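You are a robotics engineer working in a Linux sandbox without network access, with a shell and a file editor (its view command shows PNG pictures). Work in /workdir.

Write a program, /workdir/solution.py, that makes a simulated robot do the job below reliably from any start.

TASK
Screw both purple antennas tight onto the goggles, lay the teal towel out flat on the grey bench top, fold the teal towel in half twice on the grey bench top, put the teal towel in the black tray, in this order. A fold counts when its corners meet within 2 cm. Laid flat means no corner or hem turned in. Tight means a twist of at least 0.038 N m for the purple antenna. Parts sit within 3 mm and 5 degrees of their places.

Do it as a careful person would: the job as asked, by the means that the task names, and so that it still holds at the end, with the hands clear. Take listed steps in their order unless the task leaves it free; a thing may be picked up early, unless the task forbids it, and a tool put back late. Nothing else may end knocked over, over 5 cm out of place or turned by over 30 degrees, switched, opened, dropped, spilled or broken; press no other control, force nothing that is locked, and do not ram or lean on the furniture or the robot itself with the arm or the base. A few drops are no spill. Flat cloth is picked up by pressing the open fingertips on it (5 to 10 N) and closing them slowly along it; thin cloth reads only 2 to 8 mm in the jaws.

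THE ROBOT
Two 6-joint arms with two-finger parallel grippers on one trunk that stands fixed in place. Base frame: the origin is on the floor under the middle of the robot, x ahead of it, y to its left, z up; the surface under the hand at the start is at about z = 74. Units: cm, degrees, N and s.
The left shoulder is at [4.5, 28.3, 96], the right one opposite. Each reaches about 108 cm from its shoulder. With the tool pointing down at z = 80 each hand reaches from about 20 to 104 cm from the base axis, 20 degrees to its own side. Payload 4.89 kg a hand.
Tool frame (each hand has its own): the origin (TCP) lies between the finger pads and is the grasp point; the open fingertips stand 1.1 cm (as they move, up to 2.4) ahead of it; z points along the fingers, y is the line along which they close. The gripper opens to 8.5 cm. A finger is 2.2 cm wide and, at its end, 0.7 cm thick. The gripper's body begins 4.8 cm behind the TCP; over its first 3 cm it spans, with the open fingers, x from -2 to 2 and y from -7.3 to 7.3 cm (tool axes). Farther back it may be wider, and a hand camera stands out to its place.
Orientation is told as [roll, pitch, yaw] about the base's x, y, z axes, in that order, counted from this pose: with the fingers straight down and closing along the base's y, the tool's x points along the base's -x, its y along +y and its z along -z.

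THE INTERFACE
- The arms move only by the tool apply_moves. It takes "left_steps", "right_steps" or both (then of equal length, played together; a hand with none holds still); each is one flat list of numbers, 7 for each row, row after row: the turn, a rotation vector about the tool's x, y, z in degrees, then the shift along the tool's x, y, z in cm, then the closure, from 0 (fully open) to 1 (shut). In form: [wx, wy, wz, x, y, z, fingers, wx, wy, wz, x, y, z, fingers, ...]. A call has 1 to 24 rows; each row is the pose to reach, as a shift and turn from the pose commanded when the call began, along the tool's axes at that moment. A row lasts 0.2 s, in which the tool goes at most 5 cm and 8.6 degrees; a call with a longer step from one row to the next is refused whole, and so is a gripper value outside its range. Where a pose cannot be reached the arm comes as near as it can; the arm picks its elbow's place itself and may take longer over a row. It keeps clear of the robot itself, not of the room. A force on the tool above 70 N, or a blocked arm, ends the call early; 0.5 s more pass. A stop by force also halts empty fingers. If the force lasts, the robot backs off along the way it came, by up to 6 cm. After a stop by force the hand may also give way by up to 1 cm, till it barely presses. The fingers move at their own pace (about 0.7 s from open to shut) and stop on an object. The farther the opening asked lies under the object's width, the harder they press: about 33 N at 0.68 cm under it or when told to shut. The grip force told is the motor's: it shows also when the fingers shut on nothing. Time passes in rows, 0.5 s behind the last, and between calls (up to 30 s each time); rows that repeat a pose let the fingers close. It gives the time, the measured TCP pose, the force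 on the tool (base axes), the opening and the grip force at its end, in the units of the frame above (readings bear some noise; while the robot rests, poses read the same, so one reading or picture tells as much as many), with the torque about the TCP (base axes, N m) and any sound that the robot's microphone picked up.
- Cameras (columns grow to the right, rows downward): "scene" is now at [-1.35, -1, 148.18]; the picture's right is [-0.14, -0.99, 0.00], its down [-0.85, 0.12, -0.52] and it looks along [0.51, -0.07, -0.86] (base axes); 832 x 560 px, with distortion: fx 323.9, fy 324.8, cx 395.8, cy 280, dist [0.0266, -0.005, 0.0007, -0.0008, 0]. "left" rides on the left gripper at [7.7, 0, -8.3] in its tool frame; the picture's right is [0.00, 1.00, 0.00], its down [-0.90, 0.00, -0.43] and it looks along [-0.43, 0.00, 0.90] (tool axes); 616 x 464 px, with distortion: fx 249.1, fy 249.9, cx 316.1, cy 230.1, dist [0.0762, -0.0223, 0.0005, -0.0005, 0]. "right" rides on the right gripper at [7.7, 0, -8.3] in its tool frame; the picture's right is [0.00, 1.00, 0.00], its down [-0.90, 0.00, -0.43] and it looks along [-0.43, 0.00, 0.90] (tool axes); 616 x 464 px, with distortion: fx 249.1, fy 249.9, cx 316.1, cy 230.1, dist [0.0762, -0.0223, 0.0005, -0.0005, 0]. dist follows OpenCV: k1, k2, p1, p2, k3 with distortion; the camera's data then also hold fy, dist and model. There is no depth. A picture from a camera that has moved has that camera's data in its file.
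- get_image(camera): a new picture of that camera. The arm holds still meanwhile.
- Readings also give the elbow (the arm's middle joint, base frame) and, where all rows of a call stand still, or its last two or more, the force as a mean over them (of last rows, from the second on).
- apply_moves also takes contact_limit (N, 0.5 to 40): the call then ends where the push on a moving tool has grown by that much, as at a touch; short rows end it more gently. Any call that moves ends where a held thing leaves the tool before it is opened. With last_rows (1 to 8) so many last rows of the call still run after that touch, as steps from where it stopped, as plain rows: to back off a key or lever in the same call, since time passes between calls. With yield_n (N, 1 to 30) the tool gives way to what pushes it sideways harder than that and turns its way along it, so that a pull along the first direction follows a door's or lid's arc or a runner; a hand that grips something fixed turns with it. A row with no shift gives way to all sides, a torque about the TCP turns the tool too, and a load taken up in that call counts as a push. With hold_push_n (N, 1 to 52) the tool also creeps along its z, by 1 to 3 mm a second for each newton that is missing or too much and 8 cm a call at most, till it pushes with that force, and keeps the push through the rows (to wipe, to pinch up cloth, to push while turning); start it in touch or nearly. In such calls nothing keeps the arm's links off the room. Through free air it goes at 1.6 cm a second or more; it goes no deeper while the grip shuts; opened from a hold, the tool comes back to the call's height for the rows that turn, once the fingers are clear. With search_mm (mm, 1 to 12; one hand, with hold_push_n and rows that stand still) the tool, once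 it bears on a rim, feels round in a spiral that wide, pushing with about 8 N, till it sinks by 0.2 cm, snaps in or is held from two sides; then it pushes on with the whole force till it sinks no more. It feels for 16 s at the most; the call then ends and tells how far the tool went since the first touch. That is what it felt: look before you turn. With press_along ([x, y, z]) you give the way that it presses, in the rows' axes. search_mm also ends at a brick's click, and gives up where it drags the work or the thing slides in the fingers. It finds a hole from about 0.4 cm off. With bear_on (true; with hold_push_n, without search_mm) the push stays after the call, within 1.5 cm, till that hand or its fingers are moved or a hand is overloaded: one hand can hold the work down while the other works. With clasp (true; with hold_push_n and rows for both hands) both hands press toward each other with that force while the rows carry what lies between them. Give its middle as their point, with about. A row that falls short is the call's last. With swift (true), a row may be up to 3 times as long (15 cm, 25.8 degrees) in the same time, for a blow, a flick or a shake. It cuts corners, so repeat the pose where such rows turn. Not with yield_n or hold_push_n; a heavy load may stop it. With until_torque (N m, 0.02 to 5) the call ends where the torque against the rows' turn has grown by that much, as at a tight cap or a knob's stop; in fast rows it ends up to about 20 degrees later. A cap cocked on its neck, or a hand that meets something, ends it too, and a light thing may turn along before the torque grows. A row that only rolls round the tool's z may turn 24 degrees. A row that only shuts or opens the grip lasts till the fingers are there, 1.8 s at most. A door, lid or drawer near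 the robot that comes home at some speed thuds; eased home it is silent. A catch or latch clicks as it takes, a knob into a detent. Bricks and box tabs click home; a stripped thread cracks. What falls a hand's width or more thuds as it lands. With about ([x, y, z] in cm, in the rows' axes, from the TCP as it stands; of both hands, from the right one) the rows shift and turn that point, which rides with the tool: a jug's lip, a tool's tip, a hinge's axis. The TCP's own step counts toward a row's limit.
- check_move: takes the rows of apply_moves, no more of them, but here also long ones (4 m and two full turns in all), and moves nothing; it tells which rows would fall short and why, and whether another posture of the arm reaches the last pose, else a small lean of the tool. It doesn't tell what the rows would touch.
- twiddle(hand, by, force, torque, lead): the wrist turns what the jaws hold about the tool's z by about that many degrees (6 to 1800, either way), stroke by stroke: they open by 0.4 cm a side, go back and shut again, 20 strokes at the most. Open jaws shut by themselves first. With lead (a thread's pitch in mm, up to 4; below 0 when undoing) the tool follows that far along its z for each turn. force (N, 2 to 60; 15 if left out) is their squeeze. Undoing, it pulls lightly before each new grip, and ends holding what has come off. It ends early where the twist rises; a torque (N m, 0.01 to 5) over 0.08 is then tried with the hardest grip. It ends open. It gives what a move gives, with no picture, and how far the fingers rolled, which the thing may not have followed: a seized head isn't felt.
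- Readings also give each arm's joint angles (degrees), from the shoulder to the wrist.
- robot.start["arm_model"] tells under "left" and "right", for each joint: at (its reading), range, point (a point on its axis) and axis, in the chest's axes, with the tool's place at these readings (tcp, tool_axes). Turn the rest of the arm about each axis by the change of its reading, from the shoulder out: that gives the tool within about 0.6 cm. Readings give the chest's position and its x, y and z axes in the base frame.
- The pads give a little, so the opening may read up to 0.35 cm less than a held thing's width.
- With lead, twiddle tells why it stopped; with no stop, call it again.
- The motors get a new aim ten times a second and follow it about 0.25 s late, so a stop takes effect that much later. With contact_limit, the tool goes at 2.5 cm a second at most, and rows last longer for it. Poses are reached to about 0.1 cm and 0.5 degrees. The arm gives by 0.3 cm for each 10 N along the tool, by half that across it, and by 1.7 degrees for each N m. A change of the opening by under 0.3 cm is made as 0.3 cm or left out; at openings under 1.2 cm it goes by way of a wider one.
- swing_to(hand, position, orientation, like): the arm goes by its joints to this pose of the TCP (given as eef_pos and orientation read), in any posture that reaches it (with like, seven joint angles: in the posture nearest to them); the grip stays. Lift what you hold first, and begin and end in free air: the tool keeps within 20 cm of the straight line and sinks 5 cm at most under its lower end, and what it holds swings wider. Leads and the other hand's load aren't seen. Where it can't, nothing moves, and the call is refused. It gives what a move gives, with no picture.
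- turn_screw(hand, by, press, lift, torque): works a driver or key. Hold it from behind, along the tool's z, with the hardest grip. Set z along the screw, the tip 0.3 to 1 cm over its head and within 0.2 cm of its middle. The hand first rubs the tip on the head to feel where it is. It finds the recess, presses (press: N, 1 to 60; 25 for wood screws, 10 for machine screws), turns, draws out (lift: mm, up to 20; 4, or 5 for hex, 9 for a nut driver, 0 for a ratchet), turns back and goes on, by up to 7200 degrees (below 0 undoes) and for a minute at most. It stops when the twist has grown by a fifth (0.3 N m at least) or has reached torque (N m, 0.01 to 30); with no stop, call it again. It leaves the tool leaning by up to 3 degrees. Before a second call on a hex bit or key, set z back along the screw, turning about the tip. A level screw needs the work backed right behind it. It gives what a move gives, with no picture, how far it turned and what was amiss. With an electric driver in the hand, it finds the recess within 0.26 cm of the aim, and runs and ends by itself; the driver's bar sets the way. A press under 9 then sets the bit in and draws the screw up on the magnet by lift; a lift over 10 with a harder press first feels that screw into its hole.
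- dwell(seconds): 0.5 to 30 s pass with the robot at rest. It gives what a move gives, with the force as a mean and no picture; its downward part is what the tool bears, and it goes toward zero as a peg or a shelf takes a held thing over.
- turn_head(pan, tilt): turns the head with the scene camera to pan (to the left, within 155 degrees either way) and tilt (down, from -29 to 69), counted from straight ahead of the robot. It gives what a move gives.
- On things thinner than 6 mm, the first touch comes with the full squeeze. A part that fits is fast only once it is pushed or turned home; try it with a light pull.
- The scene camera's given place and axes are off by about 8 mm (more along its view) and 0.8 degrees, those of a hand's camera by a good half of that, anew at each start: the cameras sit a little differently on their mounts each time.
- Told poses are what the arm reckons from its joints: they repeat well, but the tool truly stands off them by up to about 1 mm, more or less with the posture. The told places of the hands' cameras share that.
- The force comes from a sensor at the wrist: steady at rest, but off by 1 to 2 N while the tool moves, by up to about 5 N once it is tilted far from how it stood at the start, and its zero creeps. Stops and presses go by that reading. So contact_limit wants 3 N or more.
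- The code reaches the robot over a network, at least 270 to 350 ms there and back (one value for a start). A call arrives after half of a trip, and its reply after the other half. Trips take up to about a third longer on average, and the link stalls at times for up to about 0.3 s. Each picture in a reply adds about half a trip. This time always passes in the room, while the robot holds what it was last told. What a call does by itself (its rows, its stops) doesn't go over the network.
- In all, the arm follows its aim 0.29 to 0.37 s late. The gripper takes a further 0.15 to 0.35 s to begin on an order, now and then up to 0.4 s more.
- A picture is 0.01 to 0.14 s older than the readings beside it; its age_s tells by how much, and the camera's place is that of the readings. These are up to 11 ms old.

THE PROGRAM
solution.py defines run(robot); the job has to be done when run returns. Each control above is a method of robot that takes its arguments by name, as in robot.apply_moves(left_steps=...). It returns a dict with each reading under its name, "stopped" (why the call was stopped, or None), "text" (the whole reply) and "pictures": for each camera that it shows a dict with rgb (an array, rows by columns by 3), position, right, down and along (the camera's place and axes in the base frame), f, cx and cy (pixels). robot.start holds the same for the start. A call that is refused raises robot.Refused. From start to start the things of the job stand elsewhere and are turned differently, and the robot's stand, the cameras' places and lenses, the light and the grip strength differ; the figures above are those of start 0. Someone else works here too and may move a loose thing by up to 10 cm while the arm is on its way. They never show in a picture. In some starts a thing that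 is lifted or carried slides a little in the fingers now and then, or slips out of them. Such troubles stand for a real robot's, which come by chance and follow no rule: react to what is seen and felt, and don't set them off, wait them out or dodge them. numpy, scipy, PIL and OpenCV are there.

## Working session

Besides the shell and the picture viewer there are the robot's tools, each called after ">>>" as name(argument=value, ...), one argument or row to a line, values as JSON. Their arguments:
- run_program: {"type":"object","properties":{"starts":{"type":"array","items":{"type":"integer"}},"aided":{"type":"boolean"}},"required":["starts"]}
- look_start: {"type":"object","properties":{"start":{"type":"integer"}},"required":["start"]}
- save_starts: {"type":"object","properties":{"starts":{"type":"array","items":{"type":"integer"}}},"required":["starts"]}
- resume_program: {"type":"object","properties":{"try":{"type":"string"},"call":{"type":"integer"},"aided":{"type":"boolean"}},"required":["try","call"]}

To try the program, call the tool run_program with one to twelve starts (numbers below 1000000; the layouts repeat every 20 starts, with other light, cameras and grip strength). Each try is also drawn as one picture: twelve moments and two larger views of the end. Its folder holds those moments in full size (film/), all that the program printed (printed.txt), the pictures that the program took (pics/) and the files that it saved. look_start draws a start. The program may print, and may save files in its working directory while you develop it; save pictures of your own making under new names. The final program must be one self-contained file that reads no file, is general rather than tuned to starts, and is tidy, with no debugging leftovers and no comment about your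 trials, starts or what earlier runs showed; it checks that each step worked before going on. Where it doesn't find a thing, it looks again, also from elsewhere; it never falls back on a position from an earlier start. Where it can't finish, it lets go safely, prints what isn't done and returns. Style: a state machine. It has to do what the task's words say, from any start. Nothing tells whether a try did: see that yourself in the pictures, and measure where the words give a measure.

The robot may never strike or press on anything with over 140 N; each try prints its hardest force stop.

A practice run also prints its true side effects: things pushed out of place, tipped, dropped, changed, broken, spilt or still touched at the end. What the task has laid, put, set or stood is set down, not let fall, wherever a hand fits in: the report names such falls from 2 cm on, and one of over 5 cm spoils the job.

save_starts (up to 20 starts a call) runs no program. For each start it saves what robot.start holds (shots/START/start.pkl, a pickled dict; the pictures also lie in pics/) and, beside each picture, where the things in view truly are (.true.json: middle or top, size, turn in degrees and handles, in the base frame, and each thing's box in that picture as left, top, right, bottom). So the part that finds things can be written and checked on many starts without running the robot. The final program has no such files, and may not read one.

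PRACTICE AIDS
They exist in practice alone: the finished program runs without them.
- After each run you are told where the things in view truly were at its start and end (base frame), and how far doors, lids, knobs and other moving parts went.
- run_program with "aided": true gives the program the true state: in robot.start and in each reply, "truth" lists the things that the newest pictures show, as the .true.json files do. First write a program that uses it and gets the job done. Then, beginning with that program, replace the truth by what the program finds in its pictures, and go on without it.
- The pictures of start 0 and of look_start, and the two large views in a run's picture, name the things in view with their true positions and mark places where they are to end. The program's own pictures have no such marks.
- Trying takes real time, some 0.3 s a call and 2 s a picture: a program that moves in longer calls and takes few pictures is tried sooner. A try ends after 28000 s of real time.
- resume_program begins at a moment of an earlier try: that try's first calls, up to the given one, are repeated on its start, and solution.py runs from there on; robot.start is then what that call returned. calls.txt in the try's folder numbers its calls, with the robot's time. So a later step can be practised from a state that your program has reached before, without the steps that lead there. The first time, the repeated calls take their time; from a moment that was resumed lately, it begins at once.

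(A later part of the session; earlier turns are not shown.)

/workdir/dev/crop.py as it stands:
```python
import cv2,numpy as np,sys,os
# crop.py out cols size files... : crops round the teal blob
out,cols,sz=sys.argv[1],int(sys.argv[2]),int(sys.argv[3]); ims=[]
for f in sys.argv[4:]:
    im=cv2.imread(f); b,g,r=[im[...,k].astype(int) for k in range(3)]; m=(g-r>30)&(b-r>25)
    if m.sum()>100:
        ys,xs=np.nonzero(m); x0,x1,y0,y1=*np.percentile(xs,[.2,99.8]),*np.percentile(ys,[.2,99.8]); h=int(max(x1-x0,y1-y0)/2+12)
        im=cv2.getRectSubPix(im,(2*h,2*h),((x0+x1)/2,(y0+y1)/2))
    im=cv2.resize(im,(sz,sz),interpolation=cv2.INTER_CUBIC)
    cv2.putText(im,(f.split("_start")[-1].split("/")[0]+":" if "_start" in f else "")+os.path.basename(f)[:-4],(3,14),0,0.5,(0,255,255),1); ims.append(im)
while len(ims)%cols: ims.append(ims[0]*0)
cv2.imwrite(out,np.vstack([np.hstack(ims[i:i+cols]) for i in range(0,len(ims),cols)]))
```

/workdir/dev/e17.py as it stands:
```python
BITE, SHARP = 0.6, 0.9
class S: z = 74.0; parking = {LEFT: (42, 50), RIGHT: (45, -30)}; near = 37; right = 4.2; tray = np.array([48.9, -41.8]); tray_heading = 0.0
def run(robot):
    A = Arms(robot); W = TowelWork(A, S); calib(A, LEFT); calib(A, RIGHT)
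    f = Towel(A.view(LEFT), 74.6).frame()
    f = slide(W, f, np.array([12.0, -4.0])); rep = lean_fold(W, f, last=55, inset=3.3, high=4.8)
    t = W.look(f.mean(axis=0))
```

View /workdir/v/a.png

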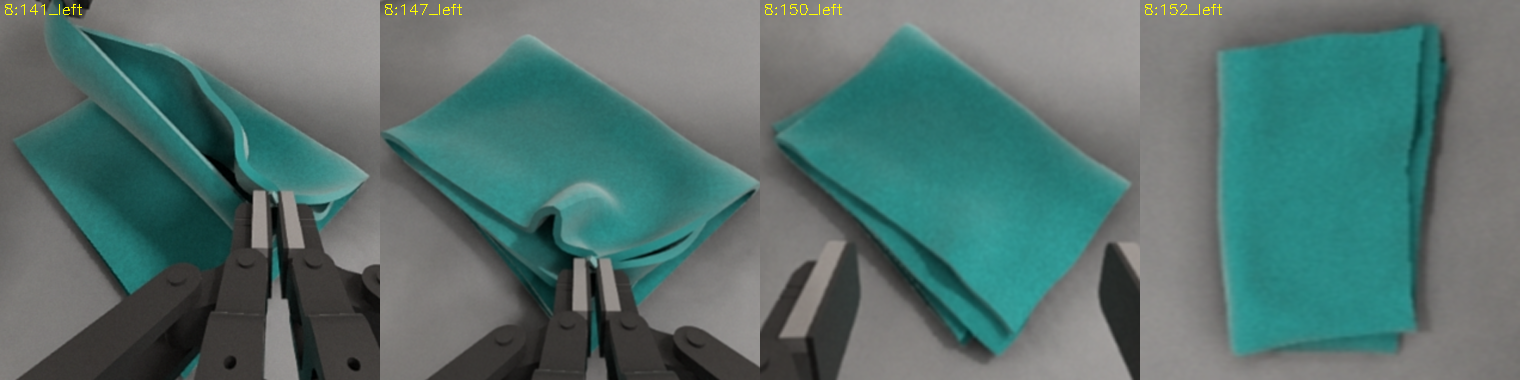

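```bash
cd /workdir; for s in 0 1 2 6 12 9; do echo "== $s"; grep -E "^(STATE|  corner gaps|SETBACK|TAIL|TAUT|STOP|PQ)" runs/018_start$s/log.txt | cut -c1-125 | head -24; done; cat dev/lookpics.py; grep -n "lay_flat\|flat =" dev/e14.py
```

```text
== 0
STATE 0 t 8 sides [24.4 15.8 20.1 27.9] misfit 4.3 creased 88.3 area 405 []
PQ left 2 1.5 ang 96 w 0.60 along -1.7 lat -0.1 z -0.9
TAIL [44.1 19.9] 95 61 len 51.9 ([[44.1, 19.6, 74.6], [49.2, 39.3, 74.3], [65.0, 69.1, 77.6], [61.4, 51.8, 74.3]], 0.53, 78.1
PQ right 1 0.8 ang 95 w 0.24 along 2.4 lat 0.3 z -0.3
STOP stopped in row 9 (right hand): the held thing left the tool; the commanded pose is now the measured one 
SETBACK a move was stopped: stopped in row 9 (right hand): the held thing left the tool; the commanded pose is now the measur
STATE 0 t 62 sides [11.9 37.9 16.9 38.8] misfit 4.8 creased 16.8 area 497 []
STOP stopped in row 2 (left hand): the held thing left the tool; the commanded pose is now the measured one 
PQ left 2 1.5 ang 91 w 0.00 along 0.7 lat -0.1 z -4.2
SETBACK the towel is not in the fingers t 77.9 [52.5, 24.97, 80.91] [0.0, 0.0, -105.8] F [0.1, -0.1, -1.0] w 0.00 gf 26.9  t 
== 1
STATE 0 t 8 sides [24.5 19.8 18.9  9.4] misfit 3.1 creased 27.1 area 298 []
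PQ left 2 1.5 ang 88 w 0.47 along 6.8 lat -6.3 z -4.4
TAIL [50.3  7.1] 94 55 len 39.0 ([[50.1, 7.2, 74.3], [58.3, 23.4, 74.3], [61.6, 38.9, 74.3], [47.8, 17.7, 77.7]], 0.38, 79.5)
PQ left 2 0.8 ang 94 w 0.61 along -0.5 lat -0.0 z -1.2
TAIL [42.3 -5.6] 96 56 len 53.9 ([[64.7, 43.7, 77.5], [61.5, 24.3, 74.3], [42.2, -5.7, 74.3], [49.0, 10.8, 74.3]], 0.59, 77.5
PQ right 1 0.8 ang 96 w 0.40 along -0.5 lat -0.0 z -1.5
TAUT 53.0 -> 50.6 [0.4] [0.29, 0.36]
STATE 0 t 102 sides [24.1 24.4 22.7 47.9] misfit 3.5 creased 30.7 area 727 [0.93, 0.25]
PQ right 1 0.6 ang 100 w 0.29 along -0.2 lat 0.0 z -2.1
PQ left 1 0.6 ang 49 w 0.55 along -1.2 lat -0.1 z -1.0
TAUT 41.1 -> 42.5 [0.4 0.2 0.6 0.5 1.5] [0.36, 0.25]
STATE 0 t 142 sides [30.3 39.2 26.4 44.1] misfit 4.2 creased 10.4 area 1174 [0.45, 0.4]
  corner gaps [2.  0.1 0.7 1.4] 1
SETBACK a corner of the towel is not where it was t 146.7 [67.01, 23.18, 87.05] [-0.2, 0.3, 39.2] F [-0.2, 0.1, -0.3] w 5.04 
STATE 0 t 156 sides [30.3 39.2 26.4 44.1] misfit 4.2 creased 10.3 area 1174 [0.42, 0.35]
  corner gaps [2.  0.1 0.7 1.4] 1
SETBACK a corner of the towel is not where it was t 160.8 [67.02, 23.18, 87.03] [-0.2, -0.1, 39.1] F [0.2, 0.3, 0.1] w 5.04 g
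== 2
STATE 0 t 7 sides [25.8 19.5 17.7 12.6] misfit 3.9 creased 54.2 area 305 []
PQ left 2 1.5 ang 85 w 0.48 along -1.3 lat -0.1 z -2.2
TAIL [57.  20.3] 111 85 len 47.1 ([[55.1, 27.0, 75.2], [57.1, 23.5, 74.3], [52.3, 46.8, 74.3], [67.2, 67.4, 76.3]], 0.44, 78.
PQ left 2 0.8 ang 111 w 0.48 along 3.0 lat -0.2 z -1.7
TAIL [58.3 20.5] 86 93 len 46.6 ([[64.9, 37.2, 76.3], [64.8, 63.3, 76.8], [54.3, 43.8, 74.3], [57.6, 20.2, 74.3]], 0.39, 78.0
PQ right 1 0.8 ang 86 w 0.52 along -0.9 lat 0.0 z -1.2
TAUT 46.0 -> 50.6 [0.4 1.2 1.2 1.  1.2] [0.4, 0.52]
STATE 0 t 105 sides [25.6 18.1 24.1 51. ] misfit 6.3 creased 46.9 area 542 []
PQ left 2 1.5 ang 75 w 0.60 along 2.5 lat 0.1 z -1.7
TAIL [45.4 25.9] 96 44 len 45.7 ([[65.8, 40.8, 76.3], [66.0, 64.1, 76.7], [59.4, 41.7, 74.3], [45.1, 25.7, 74.8]], 0.47, 79.4
PQ left 2 0.8 ang 96 w 0.56 along -1.2 lat 0.0 z -2.2
TAIL [45.7 20.9] 99 67 len 50.0 ([[47.9, 39.0, 74.3], [45.5, 20.7, 75.0], [58.9, 44.5, 77.0], [67.0, 66.9, 76.2]], 0.38, 78.2
PQ right 1 0.8 ang 99 w 0.68 along -1.4 lat 0.1 z -1.8
TAUT 49.2 -> 51.4 [0.4 1.2 0.6] [0.48, 0.64]
STATE 0 t 205 sides [26.6 33.9 19.5 51.9] misfit 12.0 creased 40.5 area 712 [1.0, 0.3]
PQ right 1 0.6 ang 100 w 0.48 along -0.2 lat 0.0 z -2.2
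PQ left 1 0.6 ang 44 w 0.28 along -0.2 lat -0.1 z -0.3
TAUT 41.6 -> 42.5 [-0.3  0.4  0.3  0.8] [0.28, 0.44]
STATE 0 t 243 sides [29.9 41.4 28.5 43.6] misfit 1.3 creased 0.0 area 1237 [1.0, 0.62]
  corner gaps [1.5 0.2 0.6 1. ] 1
PQ right 1 0.6 ang 90 w 0.40 along -0.5 lat 0.0 z -2.1
PQ left 1 0.6 ang 90 w 0.44 along -0.4 lat -0.0 z -1.8
TAUT 41.2 -> 41.1 [-0.2  1.2] [0.44, 0.4]
== 6
STATE 0 t 7 sides [24.2 18.9 21.6 12.2] misfit 5.0 creased 44.3 area 318 []
PQ left 2 1.5 ang 82 w 0.75 along 1.0 lat 0.2 z 0.7
TAIL [45.  19.9] 95 54 len 47.1 ([[44.8, 19.7, 74.3], [46.1, 30.9, 75.7], [63.9, 61.7, 79.1], [58.9, 38.7, 74.8]], 0.5, 80.2)
PQ left 2 0.8 ang 95 w 0.48 along -0.3 lat -0.0 z -1.2
TAIL [46.  13.4] 91 60 len 52.8 ([[64.3, 62.5, 77.4], [50.5, 47.9, 74.3], [45.6, 13.2, 74.3], [58.5, 32.9, 74.3]], 0.39, 77.4
PQ right 1 0.8 ang 91 w 0.75 along -1.4 lat -0.0 z -2.1
TAUT 52.0 -> 50.6 [-0.2] [0.39, 0.75]
STATE 0 t 99 sides [20.7 34.8 24.8 49.8] misfit 13.0 creased 29.7 area 707 [0.8, 0.78]
PQ right 1 0.6 ang 48 w 0.45 along -1.7 lat -0.2 z 0.2
PQ left 1 0.6 ang 96 w 0.21 along 0.4 lat 0.0 z -0.9
TAUT 39.7 -> 40.6 [0.6 0.2 0.5 1.6] [0.21, 0.45]
STATE 0 t 133 sides [58.6 50.3  7.6 31.2] misfit 5.2 creased 94.1 area 636 [1.0]
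PQ right 1 0.6 ang 36 w 0.45 along -1.7 lat 0.0 z -0.4
PQ left 1 0.6 ang 84 w 0.24 along -0.0 lat 0.0 z -1.3
TAUT 39.6 -> 40.5 [0.4 0.6 0.6 1.4] [0.24, 0.39]
STATE 0 t 168 sides [ 8.6 41.2 28.8 49.9] misfit 6.5 creased 12.6 area 662 [0.97]
PQ right 1 0.6 ang 35 w 0.57 along -1.5 lat 0.1 z -1.2
PQ left 1 0.6 ang 83 w 0.27 along -0.2 lat -0.1 z -2.2
TAUT 39.9 -> 40.3 [0.2 1.1 1.6] [0.27, 0.57]
STATE 0 t 202 sides [51.2  6.3 40.8 29.9] misfit 4.3 creased 74.4 area 669 [0.93]
PQ right 1 0.6 ang 39 w 0.57 along -1.5 lat 0.1 z -1.2
PQ left 1 0.6 ang 86 w 0.27 along -0.2 lat -0.0 z -2.2
TAUT 39.7 -> 40.1 [0.4 1.4 1.8] [0.27, 0.57]
STATE 0 t 238 sides [51.6  5.5 40.8 30.3] misfit 3.6 creased 70.4 area 679 [0.9]
== 12
STATE 0 t 7 sides [16.3 15.4 18.2 26.8] misfit 4.4 creased 75.7 area 320 []
PQ left 2 1.5 ang 92 w 0.47 along -1.6 lat 0.1 z -1.5
TAIL [59.  20.6] 70 93 len 48.8 ([[48.4, 41.6, 74.3], [57.6, 20.1, 75.3], [57.9, 49.5, 74.3], [65.3, 70.7, 76.9]], 0.47, 78.6
PQ right 1 0.8 ang 70 w 0.39 along -1.3 lat 0.0 z -1.1
TAUT 47.8 -> 51.2 [0.2 0.6 1.  0.5] [0.47, 0.39]
STATE 0 t 64 sides [25.9 39.9 19.1 52.6] misfit 13.0 creased 49.9 area 749 [1.0]
PQ right 1 0.6 ang 97 w 0.27 along -0.3 lat -0.0 z -1.2
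PQ left 1 0.6 ang 39 w 0.27 along -0.2 lat 0.1 z -0.0
TAUT 41.7 -> 43.1 [-0.   0.2  0.3  0.5  1. ] [0.27, 0.23]
STATE 0 t 103 sides [30.  41.2 28.7 43.5] misfit 1.5 creased 0.2 area 1245 [1.0, 0.75]
  corner gaps [1.4 0.2 0.8 1.2] 3
PQ left 1 0.6 ang 90 w 0.00 along 1.4 lat -0.1 z -2.1
PQ right 1 0.6 ang 90 w 0.39 along -1.2 lat 0.0 z -1.6
SETBACK the towel is not in the fingers t 116.5 [40.34, 52.61, 78.76] [0.0, 0.0, -49.2] F [-0.2, 0.1, 0.1] w 0.00 gf 28.0  t 
STATE 0 t 126 sides [29.  42.6 28.8 41.7] misfit 0.9 creased 0.2 area 1226 [1.0, 1.0]
  corner gaps [0.2 0.2 0.4 0.5] 1
PQ right 1 0.6 ang 90 w 0.47 along -0.4 lat -0.1 z -1.5
PQ left 1 0.6 ang 90 w 0.16 along -0.2 lat 0.1 z -1.6
TAUT 41.8 -> 42.7 [-0.1  0.1  0.8  1.4] [0.16, 0.47]
STATE 0 t 163 sides [29.5 41.9 29.3 43.6] misfit 0.9 creased 0.2 area 1258 [1.0, 1.0]
PQ left 1 0.6 ang 90 w 0.20 along -0.1 lat -0.1 z -1.7
PQ right 1 0.6 ang 90 w 0.51 along -0.8 lat 0.0 z -1.5
TAUT 28.1 -> 29.0 [-0.4 -0.3  0.5  1.4] [0.16, 0.47]
STATE 1 t 207 sides [30.4 22.  29.7 21.7] misfit 0.8 creased 0.1 area 659 []
== 9
STATE 0 t 7 sides [16.8 17.2 14.2 25.4] misfit 3.0 creased 72.8 area 303 []
PQ left 2 1.5 ang 93 w 0.52 along -1.8 lat 0.0 z -1.5
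TAIL [55.7 16.9] 51 82 len 48.9 ([[53.4, 41.0, 74.4], [55.3, 16.6, 75.5], [60.4, 46.6, 74.3], [65.2, 66.8, 77.1]], 0.51, 78.6
PQ right 1 0.8 ang 51 w 0.44 along -1.2 lat 0.0 z -0.9
TAUT 48.1 -> 51.1 [0.1 0.5 1.  1.2] [0.52, 0.4]
STATE 0 t 65 sides [25.1 39.8 19.3 52. ] misfit 12.9 creased 39.6 area 744 [1.0]
PQ right 1 0.6 ang 100 w 0.40 along -0.1 lat -0.0 z -2.1
PQ left 1 0.6 ang 39 w 0.24 along 0.2 lat 0.0 z -0.1
TAUT 42.1 -> 42.5 [-0.4 -0.2  0.8] [0.24, 0.4]
STATE 0 t 104 sides [29.9 41.6 28.9 43.3] misfit 1.3 creased 0.1 area 1247 [1.0, 0.6]
  corner gaps [1.4 0.1 0.7 1.2] 3
STOP stopped in row 2 (left hand): the held thing left the tool; the commanded pose is now the measured one 
PQ left 1 0.6 ang 90 w 0.00 along -0.3 lat -0.3 z -5.6
PQ right 1 0.6 ang 90 w 0.20 along -0.1 lat 0.0 z -1.8
SETBACK the towel is not in the fingers t 120.2 [40.24, 48.02, 81.26] [0.1, 0.0, -49.3] F [-0.2, -0.2, -0.4] w 0.00 gf 28.5  
STATE 0 t 128 sides [29.8 42.5 28.8 43.2] misfit 1.2 creased 0.1 area 1258 [1.0, 1.0]
PQ left 1 0.6 ang 90 w 0.24 along -0.1 lat 0.0 z -2.1
PQ right 1 0.6 ang 90 w 0.48 along -0.2 lat 0.0 z -2.2
TAUT 28.2 -> 28.6 [-0.1  0.4  1. ] [0.2, 0.44]
STATE 1 t 171 sides [21.8 29.5 21.7 30.1] misfit 0.7 creased 0.0 area 652 []
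PQ left 2 1.0 ang 90 w 0.40 along 0.7 lat -0.0 z -1.5
PQ right 2 1.0 ang 90 w 0.76 along 12.9 lat 12.7 z -1.7
PQ left 2 0.8 ang 90 w 0.68 along -0.5 lat -0.1 z 0.0
STATE 2 t 222 sides [24.4 16.  18.8 13.1] misfit 1.8 creased 16.9 area 304 []
import sys,glob,json,os
# lookpics.py run starts idx : the idx-th picture taken from the look height by the left camera
for s in sys.argv[2].split(','):
    fs=[f for f in sorted(glob.glob(f'/workdir/runs/{sys.argv[1]}_start{s}/pics/*_left.png'),key=lambda f:int(os.path.basename(f).split('_')[0])) if not os.path.basename(f).startswith('000')][1:]
    def z(f):
        d=json.load(open(f[:-4]+'.json')); d=d['camera'] if isinstance(d.get('camera'),dict) else d; return d['position'][2]
    fs=[f for f in fs if z(f)>115]
    for i in sys.argv[3].split(','):
        i=int(i); print(fs[i] if -len(fs)<=i<len(fs) else '/workdir/v/black.png')
17:            flat = sd[0] > 28.3 and sd[2] > 41.8 and t.misfit(f) < 1.4 and t.creased(f) < 2
21:                W.lay_flat(corner_of(f, k), corner_of(f, k + 1)); lays += 1; continue
25:                W.lay_flat(best[1], best[2]); lays += 1; continue
```

```bash
cd /workdir; python3 dev/crop.py v/a.png 6 255 $(python3 dev/lookpics.py 018 6,1,2,12 1,2,3,4,5,6)
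```

```text
(no output)
```

View /workdir/v/a.png

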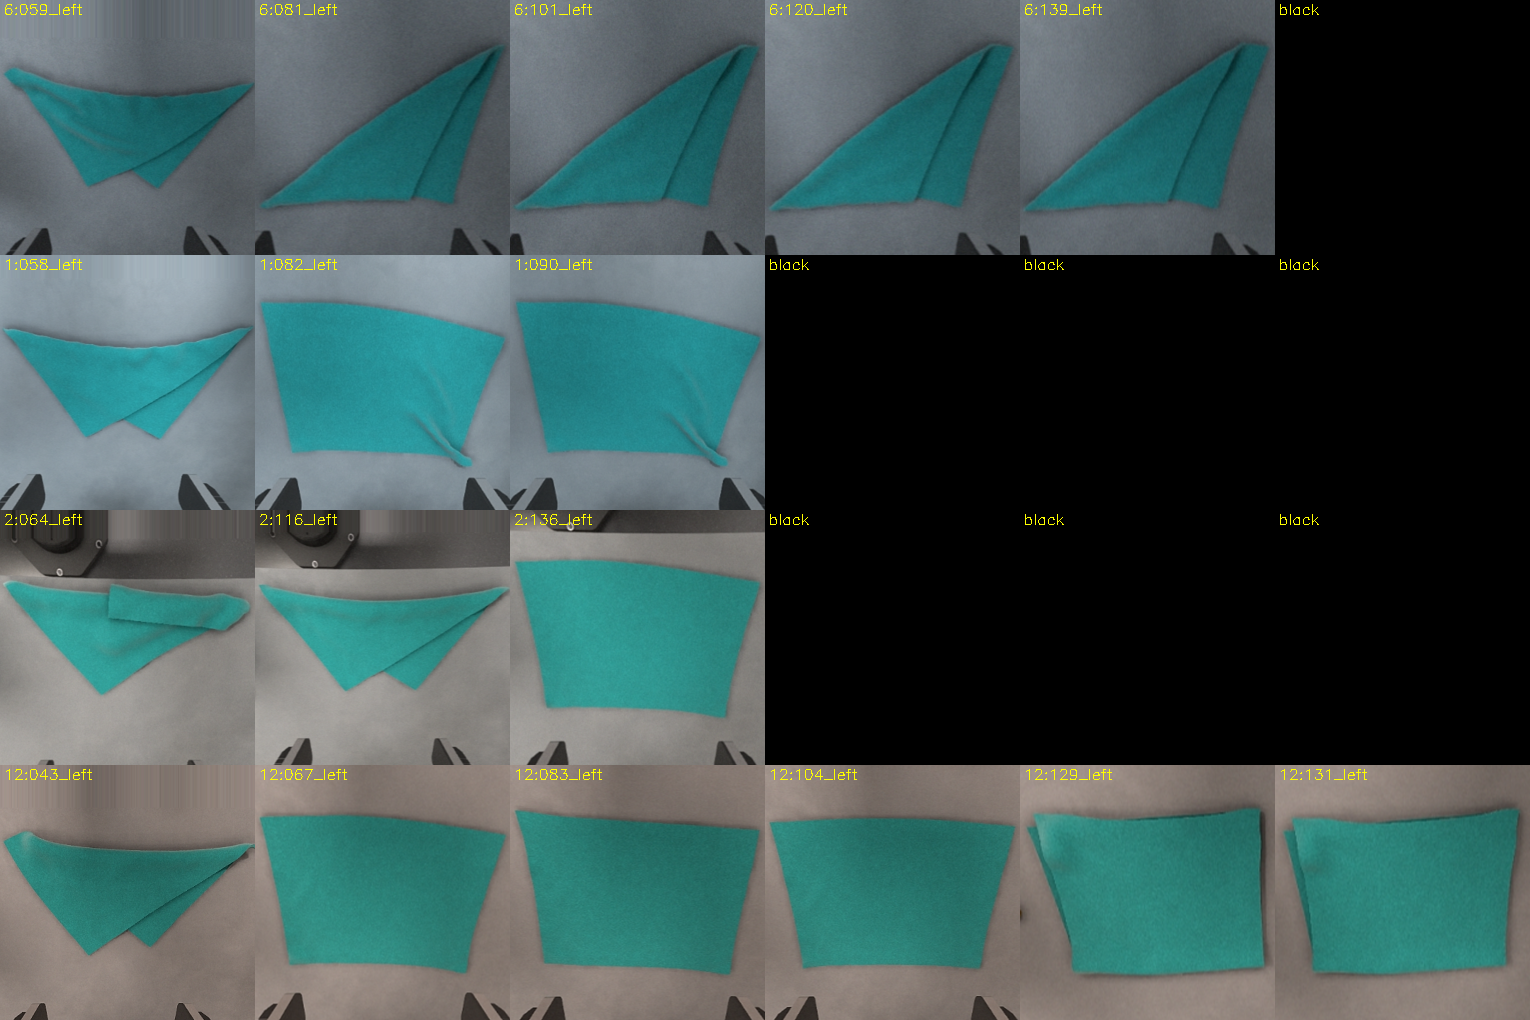

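```bash
cd /workdir; ls; ls src dev; wc -l src/* dev/f2.py dev/util.py dev/e16.py dev/e17.py; cat src/a_head.py src/b_view.py
```

```text
__pycache__
dev
pics
runs
shots
solution.py
src
start0
v
dev:
base0.py
before_scene.py
build.sh
col.py
crop.py
e1.py
e10.py
e11.py
e12.py
e13.py
e14.py
e15.py
e16.py
e17.py
e2.py
e3.py
e4.py
e5.py
e6.py
e7.py
e8.py
e9.py
f2.py
fix.py
last.sh
lg.sh
load.py
lookpics.py
looks.py
mont.py
nth.py
t1.py
t2.py
t_mount.py
t_mount2.py
util.py

src:
a_head.py
b_view.py
c_arms.py
d_cloth.py
g_towel.py
   81 src/a_head.py
  126 src/b_view.py
  160 src/c_arms.py
  124 src/d_cloth.py
  304 src/g_towel.py
  227 dev/f2.py
   33 dev/util.py
   37 dev/e16.py
    7 dev/e17.py
 1099 total
"""Screw two antennas onto video goggles, then spread, fold and stow a towel.

Lengths are in cm, angles in degrees, forces in N; places are in the base frame.
"""
import itertools

import cv2
import numpy as np
from scipy import ndimage, optimize, spatial
from scipy.spatial.transform import Rotation

LEFT, RIGHT = "left", "right"
HANDS = (LEFT, RIGHT)
SIDE = {LEFT: 1.0, RIGHT: -1.0}
UP = np.array([0.0, 0.0, 1.0])
FINGERS_DOWN = np.diag([-1.0, 1.0, -1.0])

# The gripper.
JAW_MAX = 8.5
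PAD_HALF_WIDTH = 1.1
TIP_OPEN, TIP_SHUT = 1.1, 2.4
CAMERA_OUT = 7.7

# The arm: from the TCP to the wrist, the wrist's two offsets, and the two long links nearly stretched.
HAND_LENGTH, WRIST_BACK, WRIST_OFFSET, ARM_SPAN = 24.2, 10.0, 13.4, 80.0

# The things of the job.
TOWEL_LONG, TOWEL_SHORT, CLOTH = 43.8, 29.4, 0.3


class Setback(Exception):
    """A step did not work; the state machine decides how to go on."""


# ---------------------------------------------------------------- geometry

def wrap(angle, period=360.0):
    return (angle + period / 2) % period - period / 2


def norm(v):
    return float(np.linalg.norm(v))


def unit(v):
    return np.asarray(v, float) / max(norm(v), 1e-9)


def azimuth(v):
    return float(np.degrees(np.arctan2(v[1], v[0])))


def heading(angle):
    return np.array([np.cos(np.radians(angle)), np.sin(np.radians(angle))])


def at(xy, z):
    return np.array([xy[0], xy[1], z], float)


def turn(axis, angle):
    return Rotation.from_rotvec(unit(axis) * angle, degrees=True).as_matrix()


def attitude(yaw=0.0, tilt=0.0, toward=0.0):
    """Tool axes: turned by yaw, the fingers tilted from straight down toward an azimuth."""
    return turn(at(heading(toward - 90.0), 0.0), tilt) @ turn(UP, yaw) @ FINGERS_DOWN


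def split_attitude(axes):
    """The yaw and the tilt (a level rotation vector) that make up these tool axes."""
    axis = np.cross(UP, -axes[:, 2])
    tilt = unit(axis) * np.degrees(np.arctan2(norm(axis), -axes[2, 2]))
    level = Rotation.from_rotvec(-tilt, degrees=True).as_matrix() @ axes @ FINGERS_DOWN
    return azimuth(level[:, 0]), tilt


def tip_length(opening):
    """How far the fingertips stand ahead of the TCP."""
    return TIP_SHUT - (TIP_SHUT - TIP_OPEN) * (opening / JAW_MAX) ** 2.2


# ---------------------------------------------------------------- pictures

# Each paint as a direction in the plane of (log R/G, log B/G), with the spread
# of that direction and the least strength that counts.
PAINTS = {
    "teal": (181.0, 13.0, 0.30),
    "purple": (61.0, 20.0, 0.40),
    "gold": (-77.0, 10.0, 0.38),
    "wood": (-57.0, 11.0, 0.24),
    "orange": (-40.0, 14.0, 0.50),
}


class View:
    """A picture with its camera; mount corrects the camera's told pose."""

    def __init__(self, picture, mount=None):
        self.rgb = picture["rgb"]
        self.lens = np.array([[picture["f"], 0, picture["cx"]],
                              [0, picture.get("fy", picture["f"]), picture["cy"]], [0, 0, 1.0]])
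        self.dist = np.array(picture.get("dist", np.zeros(5)), float)
        told = np.column_stack([picture["right"], picture["down"], picture["along"]])
        self.axes = Rotation.from_matrix(told).as_matrix()
        self.position = np.array(picture["position"], float)
        if mount is not None:
            self.position = self.position + self.axes @ mount[:3]
            self.axes = self.axes @ Rotation.from_rotvec(mount[3:], degrees=True).as_matrix()
        smooth = cv2.GaussianBlur(self.rgb.astype(np.float32), (0, 0), 0.8) + 6.0
        self.light = smooth.mean(axis=2)
        self.chroma = np.log(smooth[..., [0, 2]] / smooth[..., 1:2])
        grey = (np.linalg.norm(self.chroma, axis=2) < 0.25) & (self.light > 55) & (self.light < 235)
        self.grey = 120.0
        if grey.sum() > 2000:
            self.chroma -= np.median(self.chroma[grey], axis=0)
            self.grey = float(np.median(self.light[grey]))

    def pixels(self, in_camera):
        """Pixels of points given in the camera's own axes."""
        depth = np.maximum(in_camera[..., 2], 1e-3)
        x, y = in_camera[..., 0] / depth, in_camera[..., 1] / depth
        k1, k2, p1, p2, k3 = self.dist
        r2 = np.minimum(x * x + y * y, 3.5)
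        gain = 1 + r2 * (k1 + r2 * (k2 + r2 * k3))
        u = x * gain + 2 * p1 * x * y + p2 * (r2 + 2 * x * x)
        v = y * gain + 2 * p2 * x * y + p1 * (r2 + 2 * y * y)
        return np.stack([u, v], axis=-1) * np.diag(self.lens)[:2] + self.lens[:2, 2]

    def project(self, points):
        return self.pixels((np.asarray(points, float) - self.position) @ self.axes)

    def rays(self, pixels):
        flat = cv2.undistortPoints(np.array(pixels, float).reshape(-1, 1, 2), self.lens, self.dist)
        return np.column_stack([flat.reshape(-1, 2), np.ones(len(flat))]) @ self.axes.T

    def on_plane(self, pixels, z):
        """The places (x, y) at height z that these pixels show."""
        rays = self.rays(pixels)
        reach = (z - self.position[2]) / np.minimum(rays[:, 2:], -1e-3)
        return (self.position + rays * reach)[:, :2]

    def paint(self, name):
        direction, spread, least = PAINTS[name]
        a, b = self.chroma[..., 0], self.chroma[..., 1]
        off = np.abs(wrap(np.degrees(np.arctan2(b, a)) - direction))
        return (off < spread) & (np.hypot(a, b) > least) & (self.light > 0.2 * self.grey)

    def blobs(self, name, least):
        """The pixels (column, row) of each patch of a paint, the largest first."""
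        mask = cv2.morphologyEx(self.paint(name).astype(np.uint8), cv2.MORPH_CLOSE, np.ones((3, 3), np.uint8))
        labels, count = ndimage.label(ndimage.binary_fill_holes(mask))
        sizes = np.bincount(labels.ravel())
        order = sorted((k for k in range(1, count + 1) if sizes[k] >= least), key=lambda k: -sizes[k])
        return [np.argwhere(labels == k)[:, ::-1].astype(float) for k in order]


def sample(image, pixels):
    """Values of an image between its pixels."""
    return ndimage.map_coordinates(image, [pixels[..., 1], pixels[..., 0]], order=1, mode="nearest")


def pad_outline(opening):
    """Points on the rims of the two open pads, with the way out of the pad, in the tool frame."""
    points, outward = [], []
    for y in (-opening / 2, opening / 2):
        for x in np.linspace(-0.75, 0.75, 10):
            points.append((x, y, TIP_OPEN))
            outward.append((0, 0, 1))
        for z in np.linspace(TIP_OPEN - 3.3, TIP_OPEN - 0.5, 10):
            points += [(-PAD_HALF_WIDTH, y, z), (PAD_HALF_WIDTH, y, z)]
            outward += [(-1, 0, 0), (1, 0, 0)]
    return np.array(points, float), np.array(outward, float)


def fit_mount(view, tcp, axes, opening):
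    """The hand camera's mounting error (shift, turn) from where it sees the pads; also the fit's contrast."""
    points, outward = pad_outline(opening)
    rim = (points @ axes.T + tcp - view.position) @ view.axes
    beyond = rim + 0.01 * outward @ axes.T @ view.axes
    along = view.pixels(rim + 0.01 * np.cross(outward, (0, 1, 0)) @ axes.T @ view.axes) - view.pixels(rim)
    normal = np.stack([-along[:, 1], along[:, 0]], axis=1) / np.linalg.norm(along, axis=1, keepdims=True)
    normal *= np.sign(np.sum(normal * (view.pixels(beyond) - view.pixels(rim)), axis=1))[:, None]

    def contrast(pixels, image, step):
        inside, outside = sample(image, pixels - step * normal), sample(image, pixels + step * normal)
        return (outside - inside) / (outside + inside)

    steps = np.arange(-1.5, 1.51, 0.1)
    shifts = np.stack(np.meshgrid(steps[3:-3], steps[3:-3], steps, indexing="ij"), axis=-1).reshape(-1, 3)
    scores = np.minimum(contrast(view.pixels(rim - shifts[:, None]), view.light, 2.5), 0.3).mean(axis=1)
    mount = np.concatenate([shifts[np.argmax(scores)], np.zeros(3)])

    def seen(m):
        return view.pixels((rim - m[:3]) @ Rotation.from_rotvec(m[3:], degrees=True).as_matrix())

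    offsets = np.arange(-4.0, 4.01, 0.1)
    for _ in range(2):
        probes = seen(mount) + offsets[:, None, None] * normal
        slope = sample(view.light, probes + normal) - sample(view.light, probes - normal)
        edges = probes[np.argmax(slope, axis=0), np.arange(len(rim))]
        mount = optimize.least_squares(
            lambda m: np.concatenate([np.sum((seen(m) - edges) * normal, axis=1) / 0.3, m[3:] / (0.15, 0.15, 0.5)]),
            mount, loss="soft_l1").x
    misfit = np.abs(np.sum((seen(mount) - edges) * normal, axis=1))
    return mount, float(np.mean(misfit < 0.8))
```

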